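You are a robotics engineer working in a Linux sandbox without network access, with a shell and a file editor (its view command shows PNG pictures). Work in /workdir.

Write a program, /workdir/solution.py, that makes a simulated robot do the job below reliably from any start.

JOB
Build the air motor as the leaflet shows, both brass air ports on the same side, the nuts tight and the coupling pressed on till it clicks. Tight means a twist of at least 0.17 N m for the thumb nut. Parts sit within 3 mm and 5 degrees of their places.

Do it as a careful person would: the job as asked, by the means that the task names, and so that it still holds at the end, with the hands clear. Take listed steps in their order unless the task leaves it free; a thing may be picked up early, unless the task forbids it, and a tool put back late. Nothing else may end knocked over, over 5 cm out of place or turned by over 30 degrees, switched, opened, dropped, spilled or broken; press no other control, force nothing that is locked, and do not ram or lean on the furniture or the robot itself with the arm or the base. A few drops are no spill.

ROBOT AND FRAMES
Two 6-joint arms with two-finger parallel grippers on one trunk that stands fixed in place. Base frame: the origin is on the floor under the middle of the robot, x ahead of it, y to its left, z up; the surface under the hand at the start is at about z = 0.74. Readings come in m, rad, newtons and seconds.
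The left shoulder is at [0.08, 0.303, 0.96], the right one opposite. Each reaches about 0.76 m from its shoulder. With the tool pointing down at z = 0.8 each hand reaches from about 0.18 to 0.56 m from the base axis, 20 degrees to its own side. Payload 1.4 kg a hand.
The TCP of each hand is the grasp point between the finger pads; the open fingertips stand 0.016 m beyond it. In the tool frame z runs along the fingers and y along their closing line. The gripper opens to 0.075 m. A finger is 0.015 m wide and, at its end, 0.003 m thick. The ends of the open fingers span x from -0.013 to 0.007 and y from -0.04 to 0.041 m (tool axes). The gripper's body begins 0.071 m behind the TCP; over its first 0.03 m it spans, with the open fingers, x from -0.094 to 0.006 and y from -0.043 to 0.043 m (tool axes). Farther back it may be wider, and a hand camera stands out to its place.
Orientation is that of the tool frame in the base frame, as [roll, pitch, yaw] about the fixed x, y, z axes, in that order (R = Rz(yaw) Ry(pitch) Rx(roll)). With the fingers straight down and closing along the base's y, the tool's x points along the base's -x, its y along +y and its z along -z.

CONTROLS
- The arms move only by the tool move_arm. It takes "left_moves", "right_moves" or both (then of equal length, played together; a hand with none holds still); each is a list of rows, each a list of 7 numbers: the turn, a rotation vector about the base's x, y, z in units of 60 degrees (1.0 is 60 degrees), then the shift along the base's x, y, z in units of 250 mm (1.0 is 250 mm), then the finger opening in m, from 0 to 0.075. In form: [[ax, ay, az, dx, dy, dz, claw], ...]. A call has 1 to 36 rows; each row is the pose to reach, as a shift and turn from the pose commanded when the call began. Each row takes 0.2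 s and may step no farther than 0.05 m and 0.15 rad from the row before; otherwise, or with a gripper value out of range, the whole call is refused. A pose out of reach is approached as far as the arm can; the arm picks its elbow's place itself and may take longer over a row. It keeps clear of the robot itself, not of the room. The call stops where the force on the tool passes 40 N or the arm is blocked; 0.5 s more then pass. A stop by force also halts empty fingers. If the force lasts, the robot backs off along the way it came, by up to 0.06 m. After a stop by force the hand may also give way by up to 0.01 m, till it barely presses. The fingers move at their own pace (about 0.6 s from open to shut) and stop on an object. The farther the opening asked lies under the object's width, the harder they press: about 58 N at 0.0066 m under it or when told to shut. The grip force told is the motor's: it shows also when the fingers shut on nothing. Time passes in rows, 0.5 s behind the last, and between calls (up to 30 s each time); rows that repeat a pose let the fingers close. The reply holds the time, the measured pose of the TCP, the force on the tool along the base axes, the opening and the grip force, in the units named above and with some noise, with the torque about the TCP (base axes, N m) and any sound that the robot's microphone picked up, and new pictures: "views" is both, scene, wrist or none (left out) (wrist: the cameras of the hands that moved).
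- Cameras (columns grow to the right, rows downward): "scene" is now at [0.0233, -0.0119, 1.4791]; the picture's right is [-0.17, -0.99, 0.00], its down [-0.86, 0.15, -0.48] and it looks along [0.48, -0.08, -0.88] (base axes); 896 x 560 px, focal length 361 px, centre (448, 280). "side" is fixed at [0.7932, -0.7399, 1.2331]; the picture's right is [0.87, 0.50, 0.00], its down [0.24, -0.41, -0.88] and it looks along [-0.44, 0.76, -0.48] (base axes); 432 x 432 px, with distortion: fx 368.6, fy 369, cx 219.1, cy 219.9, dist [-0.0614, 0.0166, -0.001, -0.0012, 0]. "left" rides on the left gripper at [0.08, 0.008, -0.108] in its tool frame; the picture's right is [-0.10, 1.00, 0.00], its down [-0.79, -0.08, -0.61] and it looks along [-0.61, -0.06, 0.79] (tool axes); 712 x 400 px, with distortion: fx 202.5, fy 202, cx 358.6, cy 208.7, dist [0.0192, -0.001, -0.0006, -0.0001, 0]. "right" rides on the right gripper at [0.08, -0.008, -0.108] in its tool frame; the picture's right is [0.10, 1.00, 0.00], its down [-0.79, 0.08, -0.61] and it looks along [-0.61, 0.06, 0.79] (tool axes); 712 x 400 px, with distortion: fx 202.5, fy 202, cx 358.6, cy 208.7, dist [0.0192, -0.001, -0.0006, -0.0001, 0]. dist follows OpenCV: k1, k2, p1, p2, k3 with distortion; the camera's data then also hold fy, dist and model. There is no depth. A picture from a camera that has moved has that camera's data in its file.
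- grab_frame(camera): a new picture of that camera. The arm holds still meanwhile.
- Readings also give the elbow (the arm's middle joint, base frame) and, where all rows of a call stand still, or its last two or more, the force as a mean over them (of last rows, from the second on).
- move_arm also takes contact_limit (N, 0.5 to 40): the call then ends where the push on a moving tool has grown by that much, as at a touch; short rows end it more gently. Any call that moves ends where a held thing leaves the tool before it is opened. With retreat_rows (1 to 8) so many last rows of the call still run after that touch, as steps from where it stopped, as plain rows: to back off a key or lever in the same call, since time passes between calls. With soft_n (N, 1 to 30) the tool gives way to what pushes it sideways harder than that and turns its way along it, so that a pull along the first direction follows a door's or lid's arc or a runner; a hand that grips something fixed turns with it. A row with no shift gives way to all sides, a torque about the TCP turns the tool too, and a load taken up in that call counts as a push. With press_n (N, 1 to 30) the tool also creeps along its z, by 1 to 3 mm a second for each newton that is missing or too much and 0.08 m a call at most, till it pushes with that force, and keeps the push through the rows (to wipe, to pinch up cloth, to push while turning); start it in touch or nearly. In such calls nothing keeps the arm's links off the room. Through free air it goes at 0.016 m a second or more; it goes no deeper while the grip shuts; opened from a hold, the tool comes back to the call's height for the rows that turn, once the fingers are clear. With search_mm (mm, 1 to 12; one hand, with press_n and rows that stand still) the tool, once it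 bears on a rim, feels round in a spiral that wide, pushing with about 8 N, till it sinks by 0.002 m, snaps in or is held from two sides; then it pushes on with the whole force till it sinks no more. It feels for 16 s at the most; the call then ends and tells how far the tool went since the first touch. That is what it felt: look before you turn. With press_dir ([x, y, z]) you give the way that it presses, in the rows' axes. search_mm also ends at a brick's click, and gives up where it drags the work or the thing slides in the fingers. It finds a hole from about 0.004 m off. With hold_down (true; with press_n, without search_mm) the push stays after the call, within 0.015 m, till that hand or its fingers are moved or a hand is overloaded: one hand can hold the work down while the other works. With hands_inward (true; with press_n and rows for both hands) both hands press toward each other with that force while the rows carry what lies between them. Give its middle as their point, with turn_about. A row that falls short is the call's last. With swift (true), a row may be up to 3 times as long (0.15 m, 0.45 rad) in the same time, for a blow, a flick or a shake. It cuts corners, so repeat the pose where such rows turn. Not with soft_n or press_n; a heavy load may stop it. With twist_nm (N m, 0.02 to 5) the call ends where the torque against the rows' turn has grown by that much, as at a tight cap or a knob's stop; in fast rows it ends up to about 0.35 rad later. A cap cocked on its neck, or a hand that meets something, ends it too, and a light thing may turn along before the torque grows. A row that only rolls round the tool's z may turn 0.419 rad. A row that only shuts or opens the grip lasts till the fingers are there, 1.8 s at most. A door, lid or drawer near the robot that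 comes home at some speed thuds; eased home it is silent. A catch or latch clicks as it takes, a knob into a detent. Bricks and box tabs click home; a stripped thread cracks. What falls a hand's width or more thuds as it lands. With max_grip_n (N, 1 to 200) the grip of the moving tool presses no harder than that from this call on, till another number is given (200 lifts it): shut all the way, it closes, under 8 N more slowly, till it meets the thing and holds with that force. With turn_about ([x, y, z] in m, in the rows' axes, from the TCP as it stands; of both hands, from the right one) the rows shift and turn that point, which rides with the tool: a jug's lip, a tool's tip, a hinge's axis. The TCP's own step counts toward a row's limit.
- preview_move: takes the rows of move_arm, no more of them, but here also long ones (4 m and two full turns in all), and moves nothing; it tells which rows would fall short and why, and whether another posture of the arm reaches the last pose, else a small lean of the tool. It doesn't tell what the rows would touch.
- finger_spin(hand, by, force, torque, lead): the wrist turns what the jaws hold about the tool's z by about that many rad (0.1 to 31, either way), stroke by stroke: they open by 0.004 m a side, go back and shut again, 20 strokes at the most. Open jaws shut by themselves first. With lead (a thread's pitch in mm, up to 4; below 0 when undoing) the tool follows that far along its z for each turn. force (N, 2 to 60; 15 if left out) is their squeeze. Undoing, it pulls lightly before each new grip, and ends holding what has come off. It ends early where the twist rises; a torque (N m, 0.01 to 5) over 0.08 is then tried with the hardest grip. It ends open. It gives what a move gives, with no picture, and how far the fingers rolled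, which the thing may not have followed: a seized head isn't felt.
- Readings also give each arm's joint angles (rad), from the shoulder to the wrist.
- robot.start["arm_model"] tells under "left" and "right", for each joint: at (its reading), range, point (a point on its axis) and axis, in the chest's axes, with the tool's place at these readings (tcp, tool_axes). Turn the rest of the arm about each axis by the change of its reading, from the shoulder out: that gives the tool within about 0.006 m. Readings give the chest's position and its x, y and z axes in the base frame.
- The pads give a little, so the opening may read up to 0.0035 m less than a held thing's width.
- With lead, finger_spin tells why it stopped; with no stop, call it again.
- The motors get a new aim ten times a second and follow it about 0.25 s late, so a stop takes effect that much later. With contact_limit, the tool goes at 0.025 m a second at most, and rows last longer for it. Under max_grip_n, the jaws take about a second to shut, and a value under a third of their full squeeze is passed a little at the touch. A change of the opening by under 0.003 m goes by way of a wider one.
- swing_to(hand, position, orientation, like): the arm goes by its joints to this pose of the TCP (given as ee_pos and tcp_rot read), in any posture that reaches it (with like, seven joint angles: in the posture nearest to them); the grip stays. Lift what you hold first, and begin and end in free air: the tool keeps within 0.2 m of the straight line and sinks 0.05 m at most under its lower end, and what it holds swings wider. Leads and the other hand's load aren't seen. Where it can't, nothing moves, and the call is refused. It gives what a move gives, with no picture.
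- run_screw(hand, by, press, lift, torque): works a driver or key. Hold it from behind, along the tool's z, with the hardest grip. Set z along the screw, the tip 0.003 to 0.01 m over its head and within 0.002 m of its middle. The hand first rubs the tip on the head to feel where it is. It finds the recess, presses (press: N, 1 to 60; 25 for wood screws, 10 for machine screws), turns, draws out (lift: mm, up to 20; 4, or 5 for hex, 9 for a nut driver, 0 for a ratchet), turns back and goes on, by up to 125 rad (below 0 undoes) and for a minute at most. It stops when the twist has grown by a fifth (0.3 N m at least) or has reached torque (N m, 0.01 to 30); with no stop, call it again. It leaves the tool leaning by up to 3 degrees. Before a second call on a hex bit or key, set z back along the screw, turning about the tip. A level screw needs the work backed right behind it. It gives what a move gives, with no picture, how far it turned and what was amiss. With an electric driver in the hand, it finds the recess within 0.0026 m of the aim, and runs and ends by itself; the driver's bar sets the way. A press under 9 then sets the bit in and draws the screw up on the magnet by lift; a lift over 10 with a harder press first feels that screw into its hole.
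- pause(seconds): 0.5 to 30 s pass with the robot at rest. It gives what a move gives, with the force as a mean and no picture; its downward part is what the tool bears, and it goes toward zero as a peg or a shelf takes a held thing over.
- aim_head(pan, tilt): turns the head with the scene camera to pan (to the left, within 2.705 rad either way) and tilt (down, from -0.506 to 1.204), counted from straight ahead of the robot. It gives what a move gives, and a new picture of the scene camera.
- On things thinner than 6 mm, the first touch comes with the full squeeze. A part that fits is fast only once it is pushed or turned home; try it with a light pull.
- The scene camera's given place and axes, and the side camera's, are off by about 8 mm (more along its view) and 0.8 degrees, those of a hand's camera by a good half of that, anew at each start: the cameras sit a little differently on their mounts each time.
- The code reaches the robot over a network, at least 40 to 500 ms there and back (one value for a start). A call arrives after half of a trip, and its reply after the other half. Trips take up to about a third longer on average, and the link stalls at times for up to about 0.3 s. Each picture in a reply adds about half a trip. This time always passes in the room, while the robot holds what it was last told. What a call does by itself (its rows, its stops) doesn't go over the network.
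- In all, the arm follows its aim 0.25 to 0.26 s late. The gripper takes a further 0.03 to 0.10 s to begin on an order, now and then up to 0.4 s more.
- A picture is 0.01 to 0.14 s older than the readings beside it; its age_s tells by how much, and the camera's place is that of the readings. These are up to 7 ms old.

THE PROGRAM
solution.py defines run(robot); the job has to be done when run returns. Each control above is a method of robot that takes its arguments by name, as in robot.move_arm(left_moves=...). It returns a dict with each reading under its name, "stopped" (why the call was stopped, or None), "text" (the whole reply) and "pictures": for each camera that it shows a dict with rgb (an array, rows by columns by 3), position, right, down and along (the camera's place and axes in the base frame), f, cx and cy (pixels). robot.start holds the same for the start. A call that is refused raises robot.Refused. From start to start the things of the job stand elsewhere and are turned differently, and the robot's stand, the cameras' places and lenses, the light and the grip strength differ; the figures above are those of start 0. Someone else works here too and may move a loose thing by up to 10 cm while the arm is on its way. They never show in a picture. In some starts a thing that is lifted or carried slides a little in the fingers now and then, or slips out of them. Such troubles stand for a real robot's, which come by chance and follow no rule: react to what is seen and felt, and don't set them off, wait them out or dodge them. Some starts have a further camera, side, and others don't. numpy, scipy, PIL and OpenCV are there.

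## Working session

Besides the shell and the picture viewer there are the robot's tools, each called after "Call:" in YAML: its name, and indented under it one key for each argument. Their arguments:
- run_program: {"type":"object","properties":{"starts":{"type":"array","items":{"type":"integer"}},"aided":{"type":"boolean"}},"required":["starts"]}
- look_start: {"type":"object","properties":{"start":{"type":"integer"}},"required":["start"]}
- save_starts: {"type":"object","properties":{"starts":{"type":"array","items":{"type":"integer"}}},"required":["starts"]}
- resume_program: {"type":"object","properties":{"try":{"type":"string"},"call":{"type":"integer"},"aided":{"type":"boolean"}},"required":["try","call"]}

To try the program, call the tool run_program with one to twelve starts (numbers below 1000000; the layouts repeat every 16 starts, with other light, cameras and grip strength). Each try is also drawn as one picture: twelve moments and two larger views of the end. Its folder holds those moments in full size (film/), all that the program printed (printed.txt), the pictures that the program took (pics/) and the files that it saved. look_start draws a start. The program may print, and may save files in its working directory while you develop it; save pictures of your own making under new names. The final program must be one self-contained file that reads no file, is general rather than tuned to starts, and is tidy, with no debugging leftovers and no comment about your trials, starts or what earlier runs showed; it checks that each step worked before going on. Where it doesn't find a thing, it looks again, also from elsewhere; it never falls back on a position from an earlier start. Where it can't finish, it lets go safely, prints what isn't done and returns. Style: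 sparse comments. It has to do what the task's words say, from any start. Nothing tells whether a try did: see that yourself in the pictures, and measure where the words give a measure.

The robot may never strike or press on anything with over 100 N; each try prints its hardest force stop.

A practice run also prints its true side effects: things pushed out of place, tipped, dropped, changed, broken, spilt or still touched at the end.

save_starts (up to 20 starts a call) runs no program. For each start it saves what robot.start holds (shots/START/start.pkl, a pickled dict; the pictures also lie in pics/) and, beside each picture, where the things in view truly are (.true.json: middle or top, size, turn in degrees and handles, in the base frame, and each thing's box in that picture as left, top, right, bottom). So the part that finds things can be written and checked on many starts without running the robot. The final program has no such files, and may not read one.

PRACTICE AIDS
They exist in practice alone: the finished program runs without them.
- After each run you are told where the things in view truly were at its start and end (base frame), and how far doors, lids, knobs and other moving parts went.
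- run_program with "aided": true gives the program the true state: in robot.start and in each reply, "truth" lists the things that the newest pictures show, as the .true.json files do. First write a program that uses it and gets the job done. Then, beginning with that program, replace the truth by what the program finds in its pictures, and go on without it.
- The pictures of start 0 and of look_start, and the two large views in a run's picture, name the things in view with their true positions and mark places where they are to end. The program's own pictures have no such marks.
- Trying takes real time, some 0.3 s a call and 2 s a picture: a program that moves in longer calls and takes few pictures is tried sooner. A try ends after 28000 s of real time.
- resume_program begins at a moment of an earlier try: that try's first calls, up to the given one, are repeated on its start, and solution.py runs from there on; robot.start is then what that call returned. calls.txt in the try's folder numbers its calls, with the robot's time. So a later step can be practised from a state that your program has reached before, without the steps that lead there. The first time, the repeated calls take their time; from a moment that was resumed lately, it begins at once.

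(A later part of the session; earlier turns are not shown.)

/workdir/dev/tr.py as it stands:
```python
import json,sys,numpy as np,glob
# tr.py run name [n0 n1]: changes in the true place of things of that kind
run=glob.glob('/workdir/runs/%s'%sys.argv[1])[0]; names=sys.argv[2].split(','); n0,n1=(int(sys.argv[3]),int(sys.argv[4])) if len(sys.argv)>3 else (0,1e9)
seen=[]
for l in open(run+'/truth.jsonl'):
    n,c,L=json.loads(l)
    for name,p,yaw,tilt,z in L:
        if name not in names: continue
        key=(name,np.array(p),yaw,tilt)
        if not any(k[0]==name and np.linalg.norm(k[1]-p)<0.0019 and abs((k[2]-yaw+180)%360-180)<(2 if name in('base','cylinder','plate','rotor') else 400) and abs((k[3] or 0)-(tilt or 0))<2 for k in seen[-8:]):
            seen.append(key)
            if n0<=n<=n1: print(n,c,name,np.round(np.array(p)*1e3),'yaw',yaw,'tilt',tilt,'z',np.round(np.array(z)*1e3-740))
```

Call:
run_program:
  starts: [32,33,34,36,38,40,41,42,43,44,45,46]
  aided: true

```text
start 32: the program ran to its end; ended at 1736 s after 901 calls; force stops 0; side effects: none; picture: runs/037_start32/film.png
truly, at the start (base frame, m): motor base middle [0.398, -0.231, 0.781], turned 7.0 degrees; motor cylinder middle [0.491, -0.011, 0.76], turned -147.0 degrees; slotted rotor middle [0.643, 0.226, 0.779], turned -76.0 degrees; end plate middle [0.235, -0.333, 0.747], turned 13.0 degrees; ball bearing middle [0.525, 0.145, 0.77], turned -90.0 degrees; ball bearing middle [0.525, 0.095, 0.77], turned -90.0 degrees; fibre vane middle [0.52, -0.2, 0.765], turned 0.0 degrees; fibre vane middle [0.52, -0.24, 0.765], turned 0.0 degrees; fibre vane middle [0.52, -0.28, 0.765], turned 0.0 degrees; fibre vane middle [0.52, -0.32, 0.765], turned 0.0 degrees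; thumb nut middle [0.624, -0.144, 0.753], turned -10.0 degrees; thumb nut middle [0.628, -0.325, 0.753], turned -129.0 degrees; drive coupling middle [0.392, -0.086, 0.756], turned 109.0 degrees
truly, at the end (base frame, m): motor base middle [0.338, -0.004, 0.781], turned 76.0 degrees; motor cylinder middle [0.338, -0.004, 0.776], turned 76.0 degrees; slotted rotor middle [0.337, -0.003, 0.786], turned -107.0 degrees; end plate middle [0.337, -0.003, 0.803], turned 76.0 degrees; ball bearing middle [0.337, -0.003, 0.806], turned 116.0 degrees; ball bearing middle [0.337, -0.003, 0.752], turned -150.0 degrees; fibre vane middle [0.333, -0.016, 0.775], turned 73.0 degrees; fibre vane middle [0.324, 0.0, 0.775], turned -17.0 degrees; fibre vane middle [0.341, 0.009, 0.775], turned -107.0 degrees; fibre vane middle [0.349, -0.007, 0.775], turned 163.0 degrees; thumb nut middle [0.329, -0.034, 0.823], turned -35.0 degrees; thumb nut middle [0.344, 0.028, 0.823], turned -125.0 degrees; drive coupling middle [0.337, -0.003, 0.828], turned 171.0 degrees
DONE

start 33: the program ran to its end; ended at 1823 s after 990 calls; force stops 0; side effects: none; picture: runs/037_start33/film.png
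truly, at the start (base frame, m): motor base middle [0.563, 0.148, 0.781], turned -137.0 degrees; motor cylinder middle [0.368, 0.055, 0.76], turned -166.0 degrees; slotted rotor middle [0.362, 0.214, 0.779], turned 114.0 degrees; end plate middle [0.439, -0.362, 0.747], turned 23.0 degrees; ball bearing middle [0.522, 0.313, 0.765], turned -82.0 degrees; ball bearing middle [0.525, 0.245, 0.77], turned -90.0 degrees; fibre vane middle [0.52, -0.05, 0.765], turned 0.0 degrees; fibre vane middle [0.52, -0.09, 0.765], turned 0.0 degrees; fibre vane middle [0.52, -0.13, 0.765], turned 0.0 degrees; fibre vane middle [0.52, -0.17, 0.765], turned 0.0 degrees; thumb nut middle [0.53, 0.041, 0.753], turned -114.0 degrees; thumb nut middle [0.41, -0.084, 0.753], turned -117.0 degrees; drive coupling middle [0.631, 0.292, 0.756], turned 84.0 degrees
truly, at the end (base frame, m): motor base middle [0.342, -0.036, 0.781], turned 87.0 degrees; motor cylinder middle [0.342, -0.036, 0.776], turned 86.0 degrees; slotted rotor middle [0.341, -0.036, 0.786], turned 176.0 degrees; end plate middle [0.341, -0.036, 0.803], turned 87.0 degrees; ball bearing middle [0.341, -0.036, 0.806], turned 143.0 degrees; ball bearing middle [0.341, -0.036, 0.752], turned 121.0 degrees; fibre vane middle [0.34, -0.049, 0.775], turned 85.0 degrees; fibre vane middle [0.328, -0.034, 0.775], turned -6.0 degrees; fibre vane middle [0.342, -0.023, 0.775], turned -94.0 degrees; fibre vane middle [0.353, -0.037, 0.775], turned 176.0 degrees; thumb nut middle [0.343, -0.004, 0.823], turned 154.0 degrees; thumb nut middle [0.339, -0.068, 0.823], turned -161.0 degrees; drive coupling middle [0.341, -0.035, 0.828], turned -10.0 degrees
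DONE

start 34: the program ran to its end; ended at 1877 s after 920 calls; force stops 0; side effects: none; picture: runs/037_start34/film.png
truly, at the start (base frame, m): motor base middle [0.485, 0.132, 0.781], turned -140.0 degrees; motor cylinder middle [0.543, 0.45, 0.76], turned -132.0 degrees; slotted rotor middle [0.581, 0.177, 0.779], turned -74.0 degrees; end plate middle [0.333, 0.025, 0.747], turned -19.0 degrees; ball bearing middle [0.525, 0.295, 0.77], turned -90.0 degrees; ball bearing middle [0.525, 0.245, 0.77], turned -90.0 degrees; fibre vane middle [0.52, -0.05, 0.765], turned 0.0 degrees; fibre vane middle [0.52, -0.09, 0.765], turned 0.0 degrees; fibre vane middle [0.52, -0.13, 0.765], turned 0.0 degrees; fibre vane middle [0.52, -0.17, 0.765], turned 0.0 degrees; thumb nut middle [0.632, 0.02, 0.753], turned 140.0 degrees; thumb nut middle [0.351, -0.122, 0.753], turned 20.0 degrees; drive coupling middle [0.607, 0.295, 0.756], turned -59.0 degrees
truly, at the end (base frame, m): motor base middle [0.341, 0.0, 0.781], turned 83.0 degrees; motor cylinder middle [0.341, 0.0, 0.776], turned 83.0 degrees; slotted rotor middle [0.34, 0.0, 0.786], turned -10.0 degrees; end plate middle [0.34, 0.0, 0.803], turned -97.0 degrees; ball bearing middle [0.34, 0.0, 0.806], turned -145.0 degrees; ball bearing middle [0.34, 0.0, 0.752], turned -130.0 degrees; fibre vane middle [0.338, -0.013, 0.775], turned 80.0 degrees; fibre vane middle [0.327, 0.002, 0.775], turned -10.0 degrees; fibre vane middle [0.342, 0.013, 0.775], turned -100.0 degrees; fibre vane middle [0.352, -0.002, 0.775], turned 170.0 degrees; thumb nut middle [0.343, 0.032, 0.823], turned 60.0 degrees; thumb nut middle [0.336, -0.032, 0.823], turned -30.0 degrees; drive coupling middle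 [0.34, 0.0, 0.828], turned 115.0 degrees
DONE

start 36: the program ran to its end; ended at 494 s after 186 calls; force stops 0; side effects: none; picture: runs/037_start36/film.png
truly, at the start (base frame, m): motor base middle [0.547, 0.023, 0.781], turned 19.0 degrees; motor cylinder middle [0.367, 0.156, 0.76], turned -72.0 degrees; slotted rotor middle [0.381, 0.283, 0.779], turned 139.0 degrees; end plate middle [0.427, -0.051, 0.747], turned -164.0 degrees; ball bearing middle [0.525, 0.194, 0.77], turned -98.0 degrees; ball bearing middle [0.525, 0.145, 0.77], turned -90.0 degrees; fibre vane middle [0.52, -0.15, 0.765], turned 0.0 degrees; fibre vane middle [0.52, -0.19, 0.765], turned 0.0 degrees; fibre vane middle [0.52, -0.23, 0.765], turned 0.0 degrees; fibre vane middle [0.52, -0.27, 0.765], turned 0.0 degrees; thumb nut middle [0.436, -0.251, 0.753], turned -169.0 degrees; thumb nut middle [0.267, -0.066, 0.753], turned -32.0 degrees; drive coupling middle [0.41, 0.346, 0.756], turned 3.0 degrees
truly, at the end (base frame, m): motor base middle [0.348, 0.011, 0.781], turned 91.0 degrees; motor cylinder middle [0.321, 0.173, 0.766], turned -55.0 degrees; slotted rotor middle [0.381, 0.283, 0.779], turned 139.0 degrees; end plate middle [0.427, -0.051, 0.747], turned -164.0 degrees; ball bearing middle [0.525, 0.194, 0.77], turned -98.0 degrees; ball bearing middle [0.347, 0.011, 0.752], turned -134.0 degrees; fibre vane middle [0.52, -0.15, 0.765], turned 0.0 degrees; fibre vane middle [0.52, -0.19, 0.765], turned 0.0 degrees; fibre vane middle [0.52, -0.23, 0.765], turned 0.0 degrees; fibre vane middle [0.52, -0.27, 0.765], turned 0.0 degrees; thumb nut middle [0.436, -0.251, 0.753], turned -169.0 degrees; thumb nut middle [0.267, -0.066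, 0.753], turned -32.0 degrees; drive coupling middle [0.41, 0.346, 0.756], turned 3.0 degrees; leaflet middle [0.742, -0.069, 0.873], turned -94.0 degrees
FAILED at 2 Trouble('the cylinder is not where it was')

start 38: the program ran to its end; ended at 1679 s after 955 calls; force stops 0; side effects: none; picture: runs/037_start38/film.png
truly, at the start (base frame, m): motor base middle [0.691, 0.292, 0.781], turned -123.0 degrees; motor cylinder middle [0.451, 0.045, 0.76], turned -160.0 degrees; slotted rotor middle [0.433, 0.223, 0.779], turned 90.0 degrees; end plate middle [0.267, -0.016, 0.747], turned 77.0 degrees; ball bearing middle [0.525, 0.234, 0.76], turned -92.0 degrees; ball bearing middle [0.525, 0.145, 0.77], turned -90.0 degrees; fibre vane middle [0.52, -0.15, 0.765], turned 0.0 degrees; fibre vane middle [0.52, -0.19, 0.765], turned 0.0 degrees; fibre vane middle [0.52, -0.23, 0.765], turned 0.0 degrees; fibre vane middle [0.52, -0.27, 0.765], turned 0.0 degrees; thumb nut middle [0.334, -0.184, 0.753], turned 69.0 degrees; thumb nut middle [0.587, -0.335, 0.753], turned -92.0 degrees; drive coupling middle [0.338, 0.042, 0.756], turned -179.0 degrees; leaflet middle [0.694, -0.018, 0.873], turned -94.0 degrees
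truly, at the end (base frame, m): motor base middle [0.365, -0.043, 0.781], turned 74.0 degrees; motor cylinder middle [0.365, -0.043, 0.776], turned 74.0 degrees; slotted rotor middle [0.364, -0.043, 0.786], turned 162.0 degrees; end plate middle [0.364, -0.043, 0.803], turned 74.0 degrees; ball bearing middle [0.364, -0.043, 0.806], turned 153.0 degrees; ball bearing middle [0.364, -0.043, 0.752], turned 108.0 degrees; fibre vane middle [0.36, -0.056, 0.775], turned 72.0 degrees; fibre vane middle [0.352, -0.039, 0.775], turned -18.0 degrees; fibre vane middle [0.368, -0.031, 0.775], turned -108.0 degrees; fibre vane middle [0.376, -0.047, 0.775], turned 162.0 degrees; thumb nut middle [0.355, -0.074, 0.823], turned 7.0 degrees; thumb nut middle [0.373, -0.012, 0.823], turned -128.0 degrees; drive coupling middle [0.364, -0.043, 0.828], turned 150.0 degrees
DONE

start 40: the program ran to its end; ended at 1810 s after 939 calls; force stops 0; side effects: none; picture: runs/037_start40/film.png
truly, at the start (base frame, m): motor base middle [0.423, 0.248, 0.781], turned 56.0 degrees; motor cylinder middle [0.426, -0.067, 0.76], turned -51.0 degrees; slotted rotor middle [0.537, 0.116, 0.779], turned -54.0 degrees; end plate middle [0.414, -0.292, 0.747], turned -35.0 degrees; ball bearing middle [0.575, 0.245, 0.77], turned -90.0 degrees; ball bearing middle [0.575, 0.195, 0.77], turned -90.0 degrees; fibre vane middle [0.57, -0.1, 0.765], turned 0.0 degrees; fibre vane middle [0.57, -0.14, 0.765], turned 0.0 degrees; fibre vane middle [0.57, -0.18, 0.765], turned 0.0 degrees; fibre vane middle [0.57, -0.22, 0.765], turned 0.0 degrees; thumb nut middle [0.627, -0.122, 0.753], turned -146.0 degrees; thumb nut middle [0.5, -0.207, 0.753], turned -168.0 degrees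; drive coupling middle [0.364, 0.063, 0.756], turned 130.0 degrees
truly, at the end (base frame, m): motor base middle [0.326, -0.019, 0.781], turned 85.0 degrees; motor cylinder middle [0.326, -0.019, 0.776], turned 85.0 degrees; slotted rotor middle [0.324, -0.019, 0.786], turned -3.0 degrees; end plate middle [0.324, -0.019, 0.803], turned 85.0 degrees; ball bearing middle [0.324, -0.019, 0.806], turned -140.0 degrees; ball bearing middle [0.324, -0.019, 0.752], turned -129.0 degrees; fibre vane middle [0.324, -0.034, 0.775], turned 88.0 degrees; fibre vane middle [0.31, -0.018, 0.775], turned -4.0 degrees; fibre vane middle [0.325, -0.006, 0.775], turned -92.0 degrees; fibre vane middle [0.337, -0.02, 0.775], turned 176.0 degrees; thumb nut middle [0.327, 0.013, 0.823], turned -162.0 degrees; thumb nut middle [0.321, -0.051, 0.823], turned 154.0 degrees; drive coupling middle [0.324, -0.019, 0.828], turned 111.0 degrees
DONE

start 41: the program ran to its end; ended at 1923 s after 958 calls; force stops 0; side effects: none; picture: runs/037_start41/film.png
truly, at the start (base frame, m): motor base middle [0.583, -0.276, 0.781], turned 114.0 degrees; motor cylinder middle [0.368, -0.187, 0.76], turned -91.0 degrees; slotted rotor middle [0.589, 0.004, 0.779], turned -167.0 degrees; end plate middle [0.437, -0.417, 0.747], turned 158.0 degrees; ball bearing middle [0.53, 0.114, 0.76], turned -96.0 degrees; ball bearing middle [0.525, 0.045, 0.77], turned -90.0 degrees; fibre vane middle [0.52, -0.25, 0.765], turned 0.0 degrees; fibre vane middle [0.52, -0.29, 0.765], turned 0.0 degrees; fibre vane middle [0.52, -0.33, 0.765], turned 0.0 degrees; fibre vane middle [0.52, -0.37, 0.765], turned 0.0 degrees; thumb nut middle [0.257, -0.292, 0.753], turned -161.0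 degrees; thumb nut middle [0.464, -0.099, 0.753], turned 123.0 degrees; drive coupling middle [0.423, 0.04, 0.756], turned 1.0 degrees
truly, at the end (base frame, m): motor base middle [0.344, 0.007, 0.781], turned 84.0 degrees; motor cylinder middle [0.344, 0.007, 0.776], turned 84.0 degrees; slotted rotor middle [0.342, 0.007, 0.786], turned -92.0 degrees; end plate middle [0.343, 0.007, 0.803], turned -96.0 degrees; ball bearing middle [0.343, 0.007, 0.806], turned 155.0 degrees; ball bearing middle [0.342, 0.007, 0.752], turned -152.0 degrees; fibre vane middle [0.342, -0.008, 0.775], turned 87.0 degrees; fibre vane middle [0.33, 0.007, 0.775], turned -5.0 degrees; fibre vane middle [0.343, 0.02, 0.775], turned -93.0 degrees; fibre vane middle [0.355, 0.006, 0.775], turned 176.0 degrees; thumb nut middle [0.346, 0.039, 0.823], turned 107.0 degrees; thumb nut middle [0.339, -0.025, 0.823], turned 62.0 degrees; drive coupling middle [0.342, 0.007, 0.828], turned -66.0 degrees
DONE

start 42: the program ran to its end; ended at 1891 s after 1005 calls; force stops 0; side effects: none; picture: runs/037_start42/film.png
truly, at the start (base frame, m): motor base middle [0.415, 0.008, 0.781], turned -118.0 degrees; motor cylinder middle [0.325, 0.196, 0.76], turned -126.0 degrees; slotted rotor middle [0.487, 0.294, 0.779], turned -174.0 degrees; end plate middle [0.461, 0.124, 0.747], turned -92.0 degrees; ball bearing middle [0.354, 0.389, 0.76], turned -40.0 degrees; ball bearing middle [0.41, 0.332, 0.77], turned -45.0 degrees; fibre vane middle [0.615, 0.12, 0.765], turned 45.0 degrees; fibre vane middle [0.643, 0.092, 0.765], turned 45.0 degrees; fibre vane middle [0.672, 0.063, 0.765], turned 45.0 degrees; fibre vane middle [0.7, 0.035, 0.765], turned 45.0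 degrees; thumb nut middle [0.561, -0.199, 0.753], turned -33.0 degrees; thumb nut middle [0.634, 0.186, 0.753], turned -35.0 degrees; drive coupling middle [0.42, 0.217, 0.756], turned 22.0 degrees; leaflet middle [0.633, 0.397, 0.873], turned -44.0 degrees
truly, at the end (base frame, m): motor base middle [0.341, 0.004, 0.781], turned 81.0 degrees; motor cylinder middle [0.341, 0.004, 0.776], turned 81.0 degrees; slotted rotor middle [0.339, 0.004, 0.786], turned -101.0 degrees; end plate middle [0.339, 0.004, 0.803], turned -99.0 degrees; ball bearing middle [0.339, 0.004, 0.806], turned -80.0 degrees; ball bearing middle [0.339, 0.004, 0.752], turned -132.0 degrees; fibre vane middle [0.336, -0.009, 0.775], turned 77.0 degrees; fibre vane middle [0.325, 0.007, 0.775], turned -14.0 degrees; fibre vane middle [0.342, 0.017, 0.775], turned -102.0 degrees; fibre vane middle [0.352, 0.002, 0.775], turned 168.0 degrees; thumb nut middle [0.334, -0.028, 0.823], turned 149.0 degrees; thumb nut middle [0.344, 0.035, 0.823], turned -166.0 degrees; drive coupling middle [0.339, 0.004, 0.828], turned -47.0 degrees; leaflet middle [0.633, 0.397, 0.873], turned -44.0 degrees
DONE

start 43: the program ran to its end; ended at 1897 s after 901 calls; force stops 0; side effects: none; picture: runs/037_start43/film.png
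truly, at the start (base frame, m): motor base middle [0.386, -0.144, 0.781], turned -15.0 degrees; motor cylinder middle [0.433, 0.088, 0.76], turned -44.0 degrees; slotted rotor middle [0.532, 0.09, 0.779], turned 129.0 degrees; end plate middle [0.609, -0.336, 0.747], turned 78.0 degrees; ball bearing middle [0.523, 0.22, 0.76], turned -80.0 degrees; ball bearing middle [0.527, 0.169, 0.76], turned -87.0 degrees; fibre vane middle [0.52, -0.15, 0.765], turned 0.0 degrees; fibre vane middle [0.52, -0.19, 0.765], turned 0.0 degrees; fibre vane middle [0.52, -0.23, 0.765], turned 0.0 degrees; fibre vane middle [0.52, -0.27, 0.765], turned 0.0 degrees; thumb nut middle [0.364, -0.392, 0.753], turned -43.0 degrees; thumb nut middle [0.472, -0.001, 0.753], turned -87.0 degrees; drive coupling middle [0.341, 0.37, 0.756], turned 110.0 degrees
truly, at the end (base frame, m): motor base middle [0.343, 0.01, 0.781], turned 77.0 degrees; motor cylinder middle [0.343, 0.01, 0.776], turned 77.0 degrees; slotted rotor middle [0.341, 0.011, 0.786], turned 164.0 degrees; end plate middle [0.341, 0.011, 0.803], turned 77.0 degrees; ball bearing middle [0.341, 0.011, 0.806], turned -77.0 degrees; ball bearing middle [0.341, 0.011, 0.752], turned -115.0 degrees; fibre vane middle [0.337, -0.002, 0.775], turned 71.0 degrees; fibre vane middle [0.329, 0.014, 0.775], turned -18.0 degrees; fibre vane middle [0.345, 0.023, 0.775], turned -108.0 degrees; fibre vane middle [0.353, 0.007, 0.775], turned 163.0 degrees; thumb nut middle [0.349, 0.042, 0.823], turned -36.0 degrees; thumb nut middle [0.334, -0.021, 0.823], turned -171.0 degrees; drive coupling middle [0.341, 0.011, 0.828], turned 6.0 degrees
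DONE

start 44: the program ran to its end; ended at 1702 s after 902 calls; force stops 0; side effects: none; picture: runs/037_start44/film.png
truly, at the start (base frame, m): motor base middle [0.499, 0.009, 0.781], turned -44.0 degrees; motor cylinder middle [0.289, 0.104, 0.76], turned 127.0 degrees; slotted rotor middle [0.39, 0.257, 0.779], turned -169.0 degrees; end plate middle [0.421, -0.207, 0.747], turned -56.0 degrees; ball bearing middle [0.525, 0.195, 0.77], turned -90.0 degrees; ball bearing middle [0.525, 0.146, 0.77], turned -91.0 degrees; fibre vane middle [0.52, -0.15, 0.765], turned 0.0 degrees; fibre vane middle [0.52, -0.19, 0.765], turned 0.0 degrees; fibre vane middle [0.52, -0.23, 0.765], turned 0.0 degrees; fibre vane middle [0.52, -0.27, 0.765], turned 0.0 degrees; thumb nut middle [0.587, -0.023, 0.753], turned 18.0 degrees; thumb nut middle [0.584, -0.184, 0.753], turned -39.0 degrees; drive coupling middle [0.397, 0.091, 0.756], turned 20.0 degrees
truly, at the end (base frame, m): motor base middle [0.344, 0.006, 0.781], turned 82.0 degrees; motor cylinder middle [0.344, 0.006, 0.776], turned 82.0 degrees; slotted rotor middle [0.342, 0.007, 0.786], turned -100.0 degrees; end plate middle [0.342, 0.006, 0.803], turned 82.0 degrees; ball bearing middle [0.342, 0.007, 0.806], turned -132.0 degrees; ball bearing middle [0.342, 0.007, 0.752], turned -87.0 degrees; fibre vane middle [0.339, -0.006, 0.775], turned 79.0 degrees; fibre vane middle [0.329, 0.009, 0.775], turned -12.0 degrees; fibre vane middle [0.344, 0.019, 0.775], turned -101.0 degrees; fibre vane middle [0.354, 0.004, 0.775], turned 169.0 degrees; thumb nut middle [0.338, -0.025, 0.823], turned -30.0 degrees; thumb nut middle [0.347, 0.038, 0.823], turned -75.0 degrees; drive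 coupling middle [0.342, 0.007, 0.828], turned -76.0 degrees
DONE

start 45: the program ran to its end; ended at 1344 s after 652 calls; force stops 0; side effects: none; picture: runs/037_start45/film.png
truly, at the start (base frame, m): motor base middle [0.522, 0.094, 0.781], turned -121.0 degrees; motor cylinder middle [0.413, 0.268, 0.76], turned -79.0 degrees; slotted rotor middle [0.623, 0.336, 0.779], turned 121.0 degrees; end plate middle [0.315, -0.152, 0.747], turned -126.0 degrees; ball bearing middle [0.521, 0.287, 0.76], turned -94.0 degrees; ball bearing middle [0.527, 0.212, 0.765], turned -93.0 degrees; fibre vane middle [0.52, -0.1, 0.765], turned 0.0 degrees; fibre vane middle [0.52, -0.14, 0.765], turned 0.0 degrees; fibre vane middle [0.52, -0.18, 0.765], turned 0.0 degrees; fibre vane middle [0.52, -0.22, 0.765], turned 0.0 degrees; thumb nut middle [0.588, -0.206, 0.753], turned 85.0 degrees; thumb nut middle [0.58, -0.113, 0.753], turned 32.0 degrees; drive coupling middle [0.303, 0.168, 0.756], turned 154.0 degrees
truly, at the end (base frame, m): motor base middle [0.347, -0.003, 0.781], turned 67.0 degrees; motor cylinder middle [0.347, -0.003, 0.776], turned 67.0 degrees; slotted rotor middle [0.345, -0.003, 0.786], turned 152.0 degrees; end plate middle [0.346, -0.003, 0.803], turned -113.0 degrees; ball bearing middle [0.345, -0.003, 0.806], turned -165.0 degrees; ball bearing middle [0.345, -0.003, 0.752], turned 78.0 degrees; fibre vane middle [0.339, -0.016, 0.775], turned 60.0 degrees; fibre vane middle [0.334, 0.003, 0.775], turned -29.0 degrees; fibre vane middle [0.351, 0.009, 0.775], turned -119.0 degrees; fibre vane middle [0.357, -0.009, 0.775], turned 151.0 degrees; thumb nut middle [0.358, 0.027, 0.824], turned 78.0 degrees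; thumb nut middle [0.333, -0.032, 0.824], turned -87.0 degrees; drive coupling middle [0.303, 0.168, 0.756], turned 154.0 degrees
FAILED at 16 Trouble('no hand can take the base')

start 46: the program ran to its end; ended at 1600 s after 905 calls; force stops 0; side effects: none; picture: runs/037_start46/film.png
truly, at the start (base frame, m): motor base middle [0.496, 0.078, 0.781], turned 125.0 degrees; motor cylinder middle [0.322, 0.198, 0.76], turned -87.0 degrees; slotted rotor middle [0.427, 0.269, 0.779], turned 119.0 degrees; end plate middle [0.345, 0.081, 0.747], turned -9.0 degrees; ball bearing middle [0.525, 0.245, 0.77], turned -90.0 degrees; ball bearing middle [0.525, 0.195, 0.77], turned -90.0 degrees; fibre vane middle [0.52, -0.1, 0.765], turned 0.0 degrees; fibre vane middle [0.52, -0.14, 0.765], turned 0.0 degrees; fibre vane middle [0.52, -0.18, 0.765], turned 0.0 degrees; fibre vane middle [0.52, -0.22, 0.765], turned 0.0 degrees; thumb nut middle [0.434, -0.06, 0.753], turned 4.0 degrees; thumb nut middle [0.453, -0.181, 0.753], turned 11.0 degrees; drive coupling middle [0.617, 0.253, 0.756], turned 119.0 degrees
truly, at the end (base frame, m): motor base middle [0.341, -0.02, 0.781], turned 82.0 degrees; motor cylinder middle [0.341, -0.02, 0.776], turned 82.0 degrees; slotted rotor middle [0.339, -0.019, 0.786], turned 175.0 degrees; end plate middle [0.339, -0.019, 0.803], turned -98.0 degrees; ball bearing middle [0.339, -0.019, 0.806], turned -64.0 degrees; ball bearing middle [0.339, -0.019, 0.752], turned -132.0 degrees; fibre vane middle [0.338, -0.032, 0.775], turned 82.0 degrees; fibre vane middle [0.326, -0.018, 0.775], turned -8.0 degrees; fibre vane middle [0.34, -0.006, 0.775], turned -97.0 degrees; fibre vane middle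 [0.352, -0.02, 0.775], turned 174.0 degrees; thumb nut middle [0.335, -0.051, 0.823], turned -30.0 degrees; thumb nut middle [0.344, 0.012, 0.823], turned -28.0 degrees; drive coupling middle [0.339, -0.019, 0.828], turned 36.0 degrees
DONE
```

```bash
cd /workdir; for r in runs/037*; do echo "== $r $(grep -c wiggle $r/dev.log) wiggles"; grep "TROUBLE\|FOUND\|MOVED\|RELAY\|FLIP" $r/dev.log | cut -c1-170 | head -14; done
```

```text
== runs/037_start32 14 wiggles
  99  208.4 TROUBLE Trouble('the bearing does not go in') 
 164  322.3   MOVED cylinder cylinder [-1.0, -0.8, -6.4, -0.8, 1.4, -0.1] 1.38 > 0.67
 784 1566.3   MOVED base cylinder [-1.8, -1.4, -0.3, 0.1, 0.0, -0.6] 1.37 > 1.35
== runs/037_start33 3 wiggles
   8   24.1   FOUND plate [440.4, -371.6, 739.9] yaw 23.3 lean 0.2 -> [439.9, -339.1, 740.2] yaw 24.7 lean 0.5 1.30
  12   34.1   FOUND vane rack [525.1, -120.2, 740.0] yaw 0.5 lean 0.0 -> [515.3, -81.8, 740.3] yaw -0.2 lean 0.4 0.77
  16   44.7   FOUND nut [414.2, -91.8, 740.0] yaw 0.0 lean 0.1 -> [404.4, -63.5, 740.0] yaw -0.1 lean 0.2 1.30
  18   49.8   FOUND nut [404.8, -64.7, 740.0] yaw -0.1 lean 0.2 -> [405.1, -75.2, 739.8] yaw -0.0 lean 0.5 1.10
  20   56.8   FOUND nut [405.9, -76.1, 739.8] yaw -0.0 lean 0.5 -> [405.9, -66.5, 739.7] yaw -0.0 lean 0.2 1.29
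  22   63.0   FOUND nut [406.3, -67.0, 739.7] yaw -0.0 lean 0.2 -> [408.0, -75.4, 739.8] yaw -0.0 lean 0.6 1.19
  24   68.5   FOUND nut [408.4, -75.3, 739.8] yaw -0.0 lean 0.6 -> [410.2, -65.5, 740.0] yaw -0.1 lean 0.2 1.31
  33  101.8   FOUND plate [442.3, -376.0, 740.0] yaw 23.9 lean 0.1 -> [442.8, -357.2, 739.6] yaw 22.5 lean 0.8 0.91
  39  128.0   FLIP cylinder -49.30803804419607
  49  155.0   FLIP base -68.19356499492983
 122  289.1 TROUBLE Trouble('the cylinder is not where it was') 
 127  298.6   FOUND cylinder [369.7, 52.2, 740.0] yaw -166.0 lean 0.2 -> [407.9, 121.8, 739.9] yaw -157.5 lean 0.2 1.21
 333  650.2   MOVED base cylinder [-1.1, 1.2, 0.1, -0.0, 0.1, -0.1] 0.88 > 0.87
 931 1739.1 RELAY
== runs/037_start34 3 wiggles
  15   49.8   FLIP base -36.319051113126854
  32   92.3 TROUBLE Trouble('the plate is not where it was') 
  37  104.2   FOUND plate [333.8, 26.4, 740.0] yaw 160.6 lean 0.1 -> [388.8, 33.1, 740.0] yaw 158.5 lean 0.0 1.33
 161  336.9   MOVED rotor rotor [-0.3, 0.4, -0.3, -0.1, -0.0, -11.6] 0.86 > 0.66
 886 1817.6   MOVED coupling coupling [1.9, 0.9, -0.3, 0.0, 0.0, 0.9] 0.98 > 0.92
 893 1826.1   MOVED coupling coupling [1.5, 1.1, -0.5, -0.0, 0.1, 3.1] 1.02 > 0.94
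== runs/037_start36 1 wiggles
  17   54.5   FLIP base -56.15510865534682
  48  125.2 TROUBLE Trouble('the base slipped out of the fingers') 
  53  137.5   FOUND base [555.8, 28.5, 786.7] yaw 18.8 lean 3.4 -> [533.5, 18.6, 739.9] yaw 27.8 lean 0.2 1.23
 130  298.4 TROUBLE Trouble('the cylinder slipped out of the fingers') 
 142  338.2 TROUBLE Trouble('the cylinder is not where it was') 
 153  374.8 TROUBLE Trouble('the cylinder is not where it was') 
 164  413.9 TROUBLE Trouble('the cylinder is not where it was') 
 175  451.1 TROUBLE Trouble('the cylinder is not where it was') 
 186  492.9 TROUBLE Trouble('the cylinder is not where it was') 
== runs/037_start38 6 wiggles
  21   57.7   FLIP base -74.16580371180507
 182  322.6   MOVED vane vane [-2.3, 0.1, 1.4, -0.0, 3.0, 0.0] 0.97 > 0.89
 279  491.7   MOVED vane vane [-2.5, 0.1, 1.6, 0.0, 3.2, 0.0] 1.07 > 1.03
 483  816.5   MOVED nut nut [0.9, -1.5, 0.0, -0.0, -0.0, -0.3] 1.25 > 1.25
== runs/037_start40 3 wiggles
  16   48.0   FLIP base -35.449571110062834
== runs/037_start41 4 wiggles
 109  236.8   MOVED cylinder cylinder [0.4, 0.2, -6.6, 0.5, -0.9, 0.1] 1.24 > 0.58
 259  532.5   MOVED vane vane [2.1, -1.5, 0.0, -0.0, 0.0, 0.0] 1.19 > 1.17
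 371  740.9 TROUBLE Trouble('the plate is not where it was') 
 376  750.8   FOUND plate [433.9, -426.0, 740.0] yaw 158.0 lean 0.1 -> [437.0, -350.3, 740.0] yaw 161.5 lean 0.1 1.17 0.95
 419  833.2   MOVED bearing bearing [1.1, 1.4, -0.1, 0.0, 0.0, 0.1] 0.94 > 0.93
 662 1425.0   MOVED base cylinder [1.9, -0.9, 0.3, 0.0, -0.0, -0.3] 1.32 > 1.23
== runs/037_start42 5 wiggles
  11   35.7   FLIP base -69.01333962892389
 329  612.1   MOVED base cylinder [-0.8, 1.4, 0.2, 0.0, -0.0, 0.4] 0.93 > 0.91
 493  888.9 TROUBLE Trouble('the nut is not where it was') 
 498  899.3   FOUND nut [558.7, -203.4, 740.0] yaw -0.0 lean 0.0 -> [565.6, -324.2, 752.1] yaw -91.2 lean 90.0 0.87
 500  905.0   FOUND nut [563.4, -323.5, 752.1] yaw -94.1 lean 90.0 -> [564.6, -323.8, 752.0] yaw -93.1 lean 90.1 1.36
 502  907.7 RELAY
 533  952.1   FOUND nut [370.1, -196.4, 752.1] yaw 156.0 lean 90.0 -> [369.7, -197.3, 751.8] yaw -125.7 lean 90.0 1.18
 535  955.0 RELAY
 548  978.4   MOVED nut nut [3.1, -0.2, 0.2, 0.1, 2.6, 0.0] 1.39 > 1.25
 561 1007.6   FOUND nut [379.6, -180.0, 740.0] yaw -44.7 lean 0.0 -> [378.0, -177.7, 739.8] yaw -0.1 lean 0.2 1.35
 784 1553.4   MOVED base cylinder [1.6, -0.3, 0.1, 0.1, -0.0, 0.3] 1.26 > 1.19
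== runs/037_start43 8 wiggles
 346  720.2   MOVED base cylinder [-0.9, 1.3, 0.2, 0.0, -0.0, 0.0] 0.97 > 1.00
 412  848.1   MOVED bearing bearing [0.0, 1.8, -0.2, 0.0, 0.0, -0.1] 1.12 > 1.11
 668 1496.9   MOVED base cylinder [2.2, -0.7, 0.2, 0.0, -0.1, 0.0] 1.35 > 1.30
== runs/037_start44 4 wiggles
 337  629.8   MOVED base cylinder [0.7, -1.4, 0.4, -0.0, 0.1, 0.3] 0.95 > 0.94
== runs/037_start45 3 wiggles
 647 1318.5 RELAY
 647 1318.5 TROUBLE Trouble('no hand can take the base') 
 648 1323.0 RELAY
 648 1323.0 TROUBLE Trouble('no hand can take the base') 
 649 1329.0 RELAY
 649 1329.0 TROUBLE Trouble('no hand can take the base') 
 650 1334.6 RELAY
 650 1334.6 TROUBLE Trouble('no hand can take the base') 
 651 1339.5 RELAY
 651 1339.5 TROUBLE Trouble('no hand can take the base') 
 652 1344.0 RELAY
 652 1344.0 TROUBLE Trouble('no hand can take the base') 
== runs/037_start46 4 wiggles
  13   37.0   FLIP base -33.84571371118396
 336  579.6   MOVED base cylinder [-0.9, 1.6, 0.2, 0.1, 0.1, 0.3] 0.92 > 0.91
 568 1031.0   MOVED base plate [-2.8, 0.6, -0.9, 0.1, -0.1, -3.1] 1.07 > 1.01
 839 1507.3 RELAY
```

```bash
cd /workdir && sed -n '/STEP the cylinder/,$p' runs/037_start36/dev.log | cut -c1-230 | head -32; python3 dev/tr.py 037_start36 cylinder,base
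```

```text
 117  270.7 STEP the cylinder
 117  270.7 PICK cylinder left 0.93 [364.7, 149.4, 771.9] yaw -104.9 lean 179.9 [342.8, 3.6, 788.0] yaw 57.6 lean 179.9
 119  280.5   look l 0.3s cyli* 0.73/0.84/2 bear 0.83/0.44/0 bear 0.78/0.32/0  | dcyl [0.8, 0.6, -0.2, 0.0, -0.1, -0.0] Ecy[-3.6, -7.0, -0.1] z0-40 y0
 122  284.6   look l 0.6s cyli* 0.72/0.86/4 bear 0.87/0.30/3  | dcyl [0.5, 0.8, -0.5, 0.0, 0.0, 0.0] Ecy[-3.4, -6.9, -0.1] z0-40 y0
 126  290.1   look l 0.6s cyli* 0.71/0.88/3 bear 0.87/0.29/1  | dcyl [0.3, 0.0, -0.3, 0.0, 0.0, -0.0] Ecy[-3.3, -7.0, -0.1] z0-40 y0
 126  290.1   at grip [-0.3, 0.1, -1.0]
 127  292.9   closed cylinder 0.0535
 129  294.5   look l 0.5s cyli* 0.69/0.82/1 bear 0.87/0.42/0 bear 0.82/0.34/2  | dcyl [-0.0, -0.0, -0.0, -0.2, 0.4, 0.2] Ecy[-3.0, -6.8, 0.4] z22-62 y0
 130  298.4   <move_arm> ['stopped in row 8 (left hand): the held thing left the tool; the commanded pose is now the measured one']
 130  298.4 TROUBLE Trouble('the cylinder slipped out of the fingers') 
 130  298.4 CHECKPOINT 130 trouble
 133  305.7   look h 1.6s plat* 0.91/0.86/0 bear* 0.82/0.53/0 bear 0.78/0.58/1 base* 0.90/0.61/2 nut* 0.85/0.65/0 coup* 0.88/0.48/0 nut* 0.84/0.78/0 roto* 0.86/0.38/0 vane 0.80/0.33/0 bear 0.89/0.66/0 vane* 0.86/0.39/0 vane* 0.89/
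 136  318.1   look l 1.9s coup 0.86/0.62/4 nut 0.91/0.78/1 base 0.79/0.53/3 roto 0.78/0.40/2 bear 0.68/0.42/1 MISS cylinder | dcyl [0.5, -1.9, -0.5, -0.3, -0.1, 0.0] Ecy[42.0, -26.8, 107.6] z-21-73 t90 y-22
 138  325.9   look l 0.7s plat 0.81/0.94/3 bear 0.46/0.56/0 base 0.82/0.64/2 MISS cylinder | dcyl [-0.6, 1.1, 0.3, 0.1, -0.0, 0.3] Ecy[42.0, -26.8, 107.5] z-21-73 t90 y-22
 138  325.9 PICK cylinder left 0.97 [364.5, 146.6, 885.5] yaw 70.2 lean 179.6 [343.3, 3.8, 788.0] yaw -122.5 lean 179.9
 140  335.5   look l 0.4s bear 0.69/0.54/0 nut 0.85/0.57/2 base 0.81/0.63/0 MISS cylinder | dcyl [-0.5, -0.9, 0.5, -0.1, 0.0, -0.1] Ecy[42.0, -26.9, 107.5] z-21-73 t90 y-22
 142  338.2   look l 1.5s bear 0.69/0.54/0 nut 0.87/0.58/0 base 0.82/0.63/0 MISS cylinder | dcyl [-0.0, -0.0, 0.1, -0.0, -0.0, -0.0] Ecy[42.0, -26.9, 107.5] z-21-73 t90 y-22
 142  338.2 TROUBLE Trouble('the cylinder is not where it was') 
 142  338.2 CHECKPOINT 142 trouble
 144  345.8   look h 4.1s plat* 0.91/0.86/0 bear* 0.81/0.54/0 bear 0.72/0.58/0 base* 0.90/0.61/0 nut* 0.85/0.66/0 coup* 0.89/0.48/0 nut* 0.84/0.77/0 roto* 0.86/0.38/0 vane 0.80/0.34/0 bear 0.89/0.66/0 vane* 0.85/0.41/0 vane* 0.89/
 147  359.2   look l 1.1s coup 0.84/0.61/2 nut 0.89/0.78/0 base 0.77/0.53/1 roto 0.76/0.40/2 bear 0.68/0.42/1 MISS cylinder | dcyl [0.4, -1.4, -0.8, -0.2, 0.0, -0.0] Ecy[42.1, -27.0, 107.5] z-21-73 t90 y-22
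 149  366.7   look l 0.7s plat 0.82/0.95/2 bear 0.49/0.56/0 base 0.79/0.65/3 MISS cylinder | dcyl [-0.7, 0.8, 0.4, 0.1, -0.0, 0.3] Ecy[42.1, -27.0, 107.5] z-21-73 t90 y-22
 149  366.7 PICK cylinder left 1.16 [363.7, 143.6, 885.4] yaw -109.9 lean 160.3 [345.0, 6.1, 788.0] yaw 57.5 lean 159.9
 151  372.1   look l 1.3s bear 0.81/0.49/0 bear 0.80/0.60/1 MISS cylinder | dcyl [-0.7, -0.1, 0.1, 0.0, 0.1, -0.0] Ecy[42.2, -27.0, 107.4] z-21-73 t90 y-22
 153  374.8   look l 0.6s bear 0.81/0.49/0 bear 0.82/0.60/1 MISS cylinder | dcyl [-0.1, -0.2, 0.1, 0.0, 0.0, -0.0] Ecy[42.2, -27.1, 107.4] z-21-73 t90 y-22
 153  374.8 TROUBLE Trouble('the cylinder is not where it was') 
 153  374.8 CHECKPOINT 153 trouble
 155  381.4   look h 1.8s plat* 0.91/0.86/0 bear* 0.82/0.54/0 bear 0.72/0.58/0 base* 0.90/0.60/0 nut* 0.85/0.66/0 coup* 0.89/0.48/0 nut* 0.83/0.77/0 roto* 0.86/0.38/0 vane 0.80/0.34/0 bear 0.89/0.66/0 vane* 0.85/0.40/0 vane* 0.89/
 158  393.6   look l 0.7s coup 0.85/0.61/2 nut 0.89/0.78/0 base 0.78/0.53/0 roto 0.78/0.40/1 bear 0.69/0.42/0 MISS cylinder | dcyl [0.4, -1.4, -0.7, -0.2, -0.0, -0.1] Ecy[42.2, -27.1, 107.5] z-21-73 t90 y-22
 160  401.3   look l 3.4s plat 0.81/0.95/1 bear 0.44/0.57/1 base 0.80/0.65/3 MISS cylinder | dcyl [-0.3, 0.8, 0.6, 0.1, -0.1, 0.2] Ecy[42.3, -27.1, 107.4] z-21-73 t90 y-22
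 160  401.3 PICK cylinder left 1.97 [364.8, 146.2, 885.4] yaw 70.2 lean 179.6 [343.5, 3.5, 788.1] yaw -122.4 lean 179.9
 162  410.9   look l 1.0s bear 0.70/0.54/0 nut 0.88/0.58/2 base 0.82/0.62/0 MISS cylinder | dcyl [-0.2, -0.7, 0.6, -0.1, -0.0, -0.1] Ecy[42.3, -27.2, 107.4] z-21-73 t90 y-22
1 3.6 base [547.  23. 781.] yaw 19.0 tilt 0 z [ 0. 82.]
1 3.6 cylinder [367. 156. 760.] yaw -72.0 tilt 0 z [ 0. 40.]
48 125.2 base [536.  23. 781.] yaw 28.0 tilt 1 z [ 0. 83.]
70 181.7 base [534.  20. 803.] yaw 27.0 tilt 1 z [ 21. 105.]
72 188.9 base [341.   4. 805.] yaw 90.0 tilt 1 z [ 23. 107.]
74 192.0 base [342.   5. 797.] yaw 90.0 tilt 1 z [15. 99.]
75 193.5 base [343.   6. 788.] yaw 90.0 tilt 1 z [ 6. 90.]
77 196.4 base [345.   8. 781.] yaw 90.0 tilt 1 z [ 0. 83.]
78 198.0 base [348.  11. 781.] yaw 90.0 tilt 0 z [ 0. 82.]
128 294.5 cylinder [366. 156. 782.] yaw -72.0 tilt 0 z [22. 62.]
130 298.4 cylinder [321. 173. 766.] yaw -55.0 tilt 90 z [-21.  73.]
```

```bash
cd /workdir && grep "STEP\|HOLD" runs/037_start45/dev.log | cut -c1-100 | tail -9; python3 dev/tr.py 037_start45 base | tail -32; for s in 38 32 43; do echo == $s; grep "STEP [rts]" runs/037_start$s/dev.log | awk '{printf "%s:%s ",$1,$4}'; echo; python3 dev/tr.py 037_start$s base | awk '{printf "%s:%s ",$1,$(NF-6)}' | sed 's/yaw//g'; echo; done
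```

```text
 326  613.3 STEP turning the vanes in
 342  644.8 STEP turning the vanes in
 357  670.2 STEP the end plate
 388  722.5 STEP the upper bearing
 428  791.6 STEP starting nut 1
 462  845.5 STEP starting nut 2
 488  885.0 STEP running down nut 1
 571 1108.8 STEP running down nut 2
 647 1318.5 STEP tightening nut 1
1 2.3 base [522.  94. 781.] yaw -121.0 tilt 0 z [ 0. 82.]
40 98.2 base [522.  94. 802.] yaw -121.0 tilt 0 z [ 21. 103.]
42 107.3 base [349.   0. 809.] yaw 90.0 tilt 1 z [ 28. 111.]
44 109.8 base [348.   1. 799.] yaw 90.0 tilt 1 z [ 17. 100.]
45 111.1 base [349.   1. 789.] yaw 90.0 tilt 1 z [ 8. 90.]
47 113.8 base [347.   2. 782.] yaw 90.0 tilt 1 z [ 1. 84.]
516 947.6 base [347.   1. 781.] yaw 87.0 tilt 0 z [ 0. 82.]
523 969.7 base [347.  -1. 781.] yaw 83.0 tilt 0 z [ 0. 82.]
544 1037.6 base [347.  -2. 781.] yaw 80.0 tilt 0 z [ 0. 82.]
551 1058.5 base [347.  -4. 781.] yaw 77.0 tilt 0 z [ 0. 82.]
558 1081.6 base [347.  -5. 781.] yaw 75.0 tilt 0 z [ 0. 82.]
565 1099.0 base [346.  -6. 781.] yaw 72.0 tilt 0 z [ 0. 82.]
599 1171.2 base [347.  -6. 781.] yaw 70.0 tilt 0 z [ 0. 82.]
620 1242.2 base [347.  -4. 781.] yaw 69.0 tilt 0 z [ 0. 82.]
641 1307.1 base [347.  -3. 781.] yaw 67.0 tilt 0 z [ 0. 82.]
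== 38
66:the 100:the 132:the 333:turning 349:turning 364:the 397:the 447:starting 474:starting 500:running 576:running 652:tightening 797:tightening 918:the 
1:-123.0 54:-123.0 56:90.0 58:90.0 59: 61:90.0 521:88.0 535:85.0 556:82.0 563:80.0 570:77.0 624:76.0 873:74.0 
== 32
57:the 149:the 185:the 379:turning 395:turning 410:the 441:the 476:starting 503:starting 544:running 620:running 696:tightening 770:tightening 865:the 
1:7.0 45:7.0 47:90.0 49:90.0 50:90.0 52:90.0 53:90.0 539:91.0 558:89.0 572:85.0 586:81.0 600:79.0 614:76.0 
== 43
52:the 105:the 137:the 329:turning 352:turning 367:the 402:the 442:starting 468:starting 495:running 571:running 661:tightening 731:tightening 865:the 
1:-15.0 40:-15.0 42:90.0 44:90.0 45:90.0 47:90.0 530:88.0 599:86.0 620:83.0 634:81.0 648:78.0 710:76.0 724:77.0 
```

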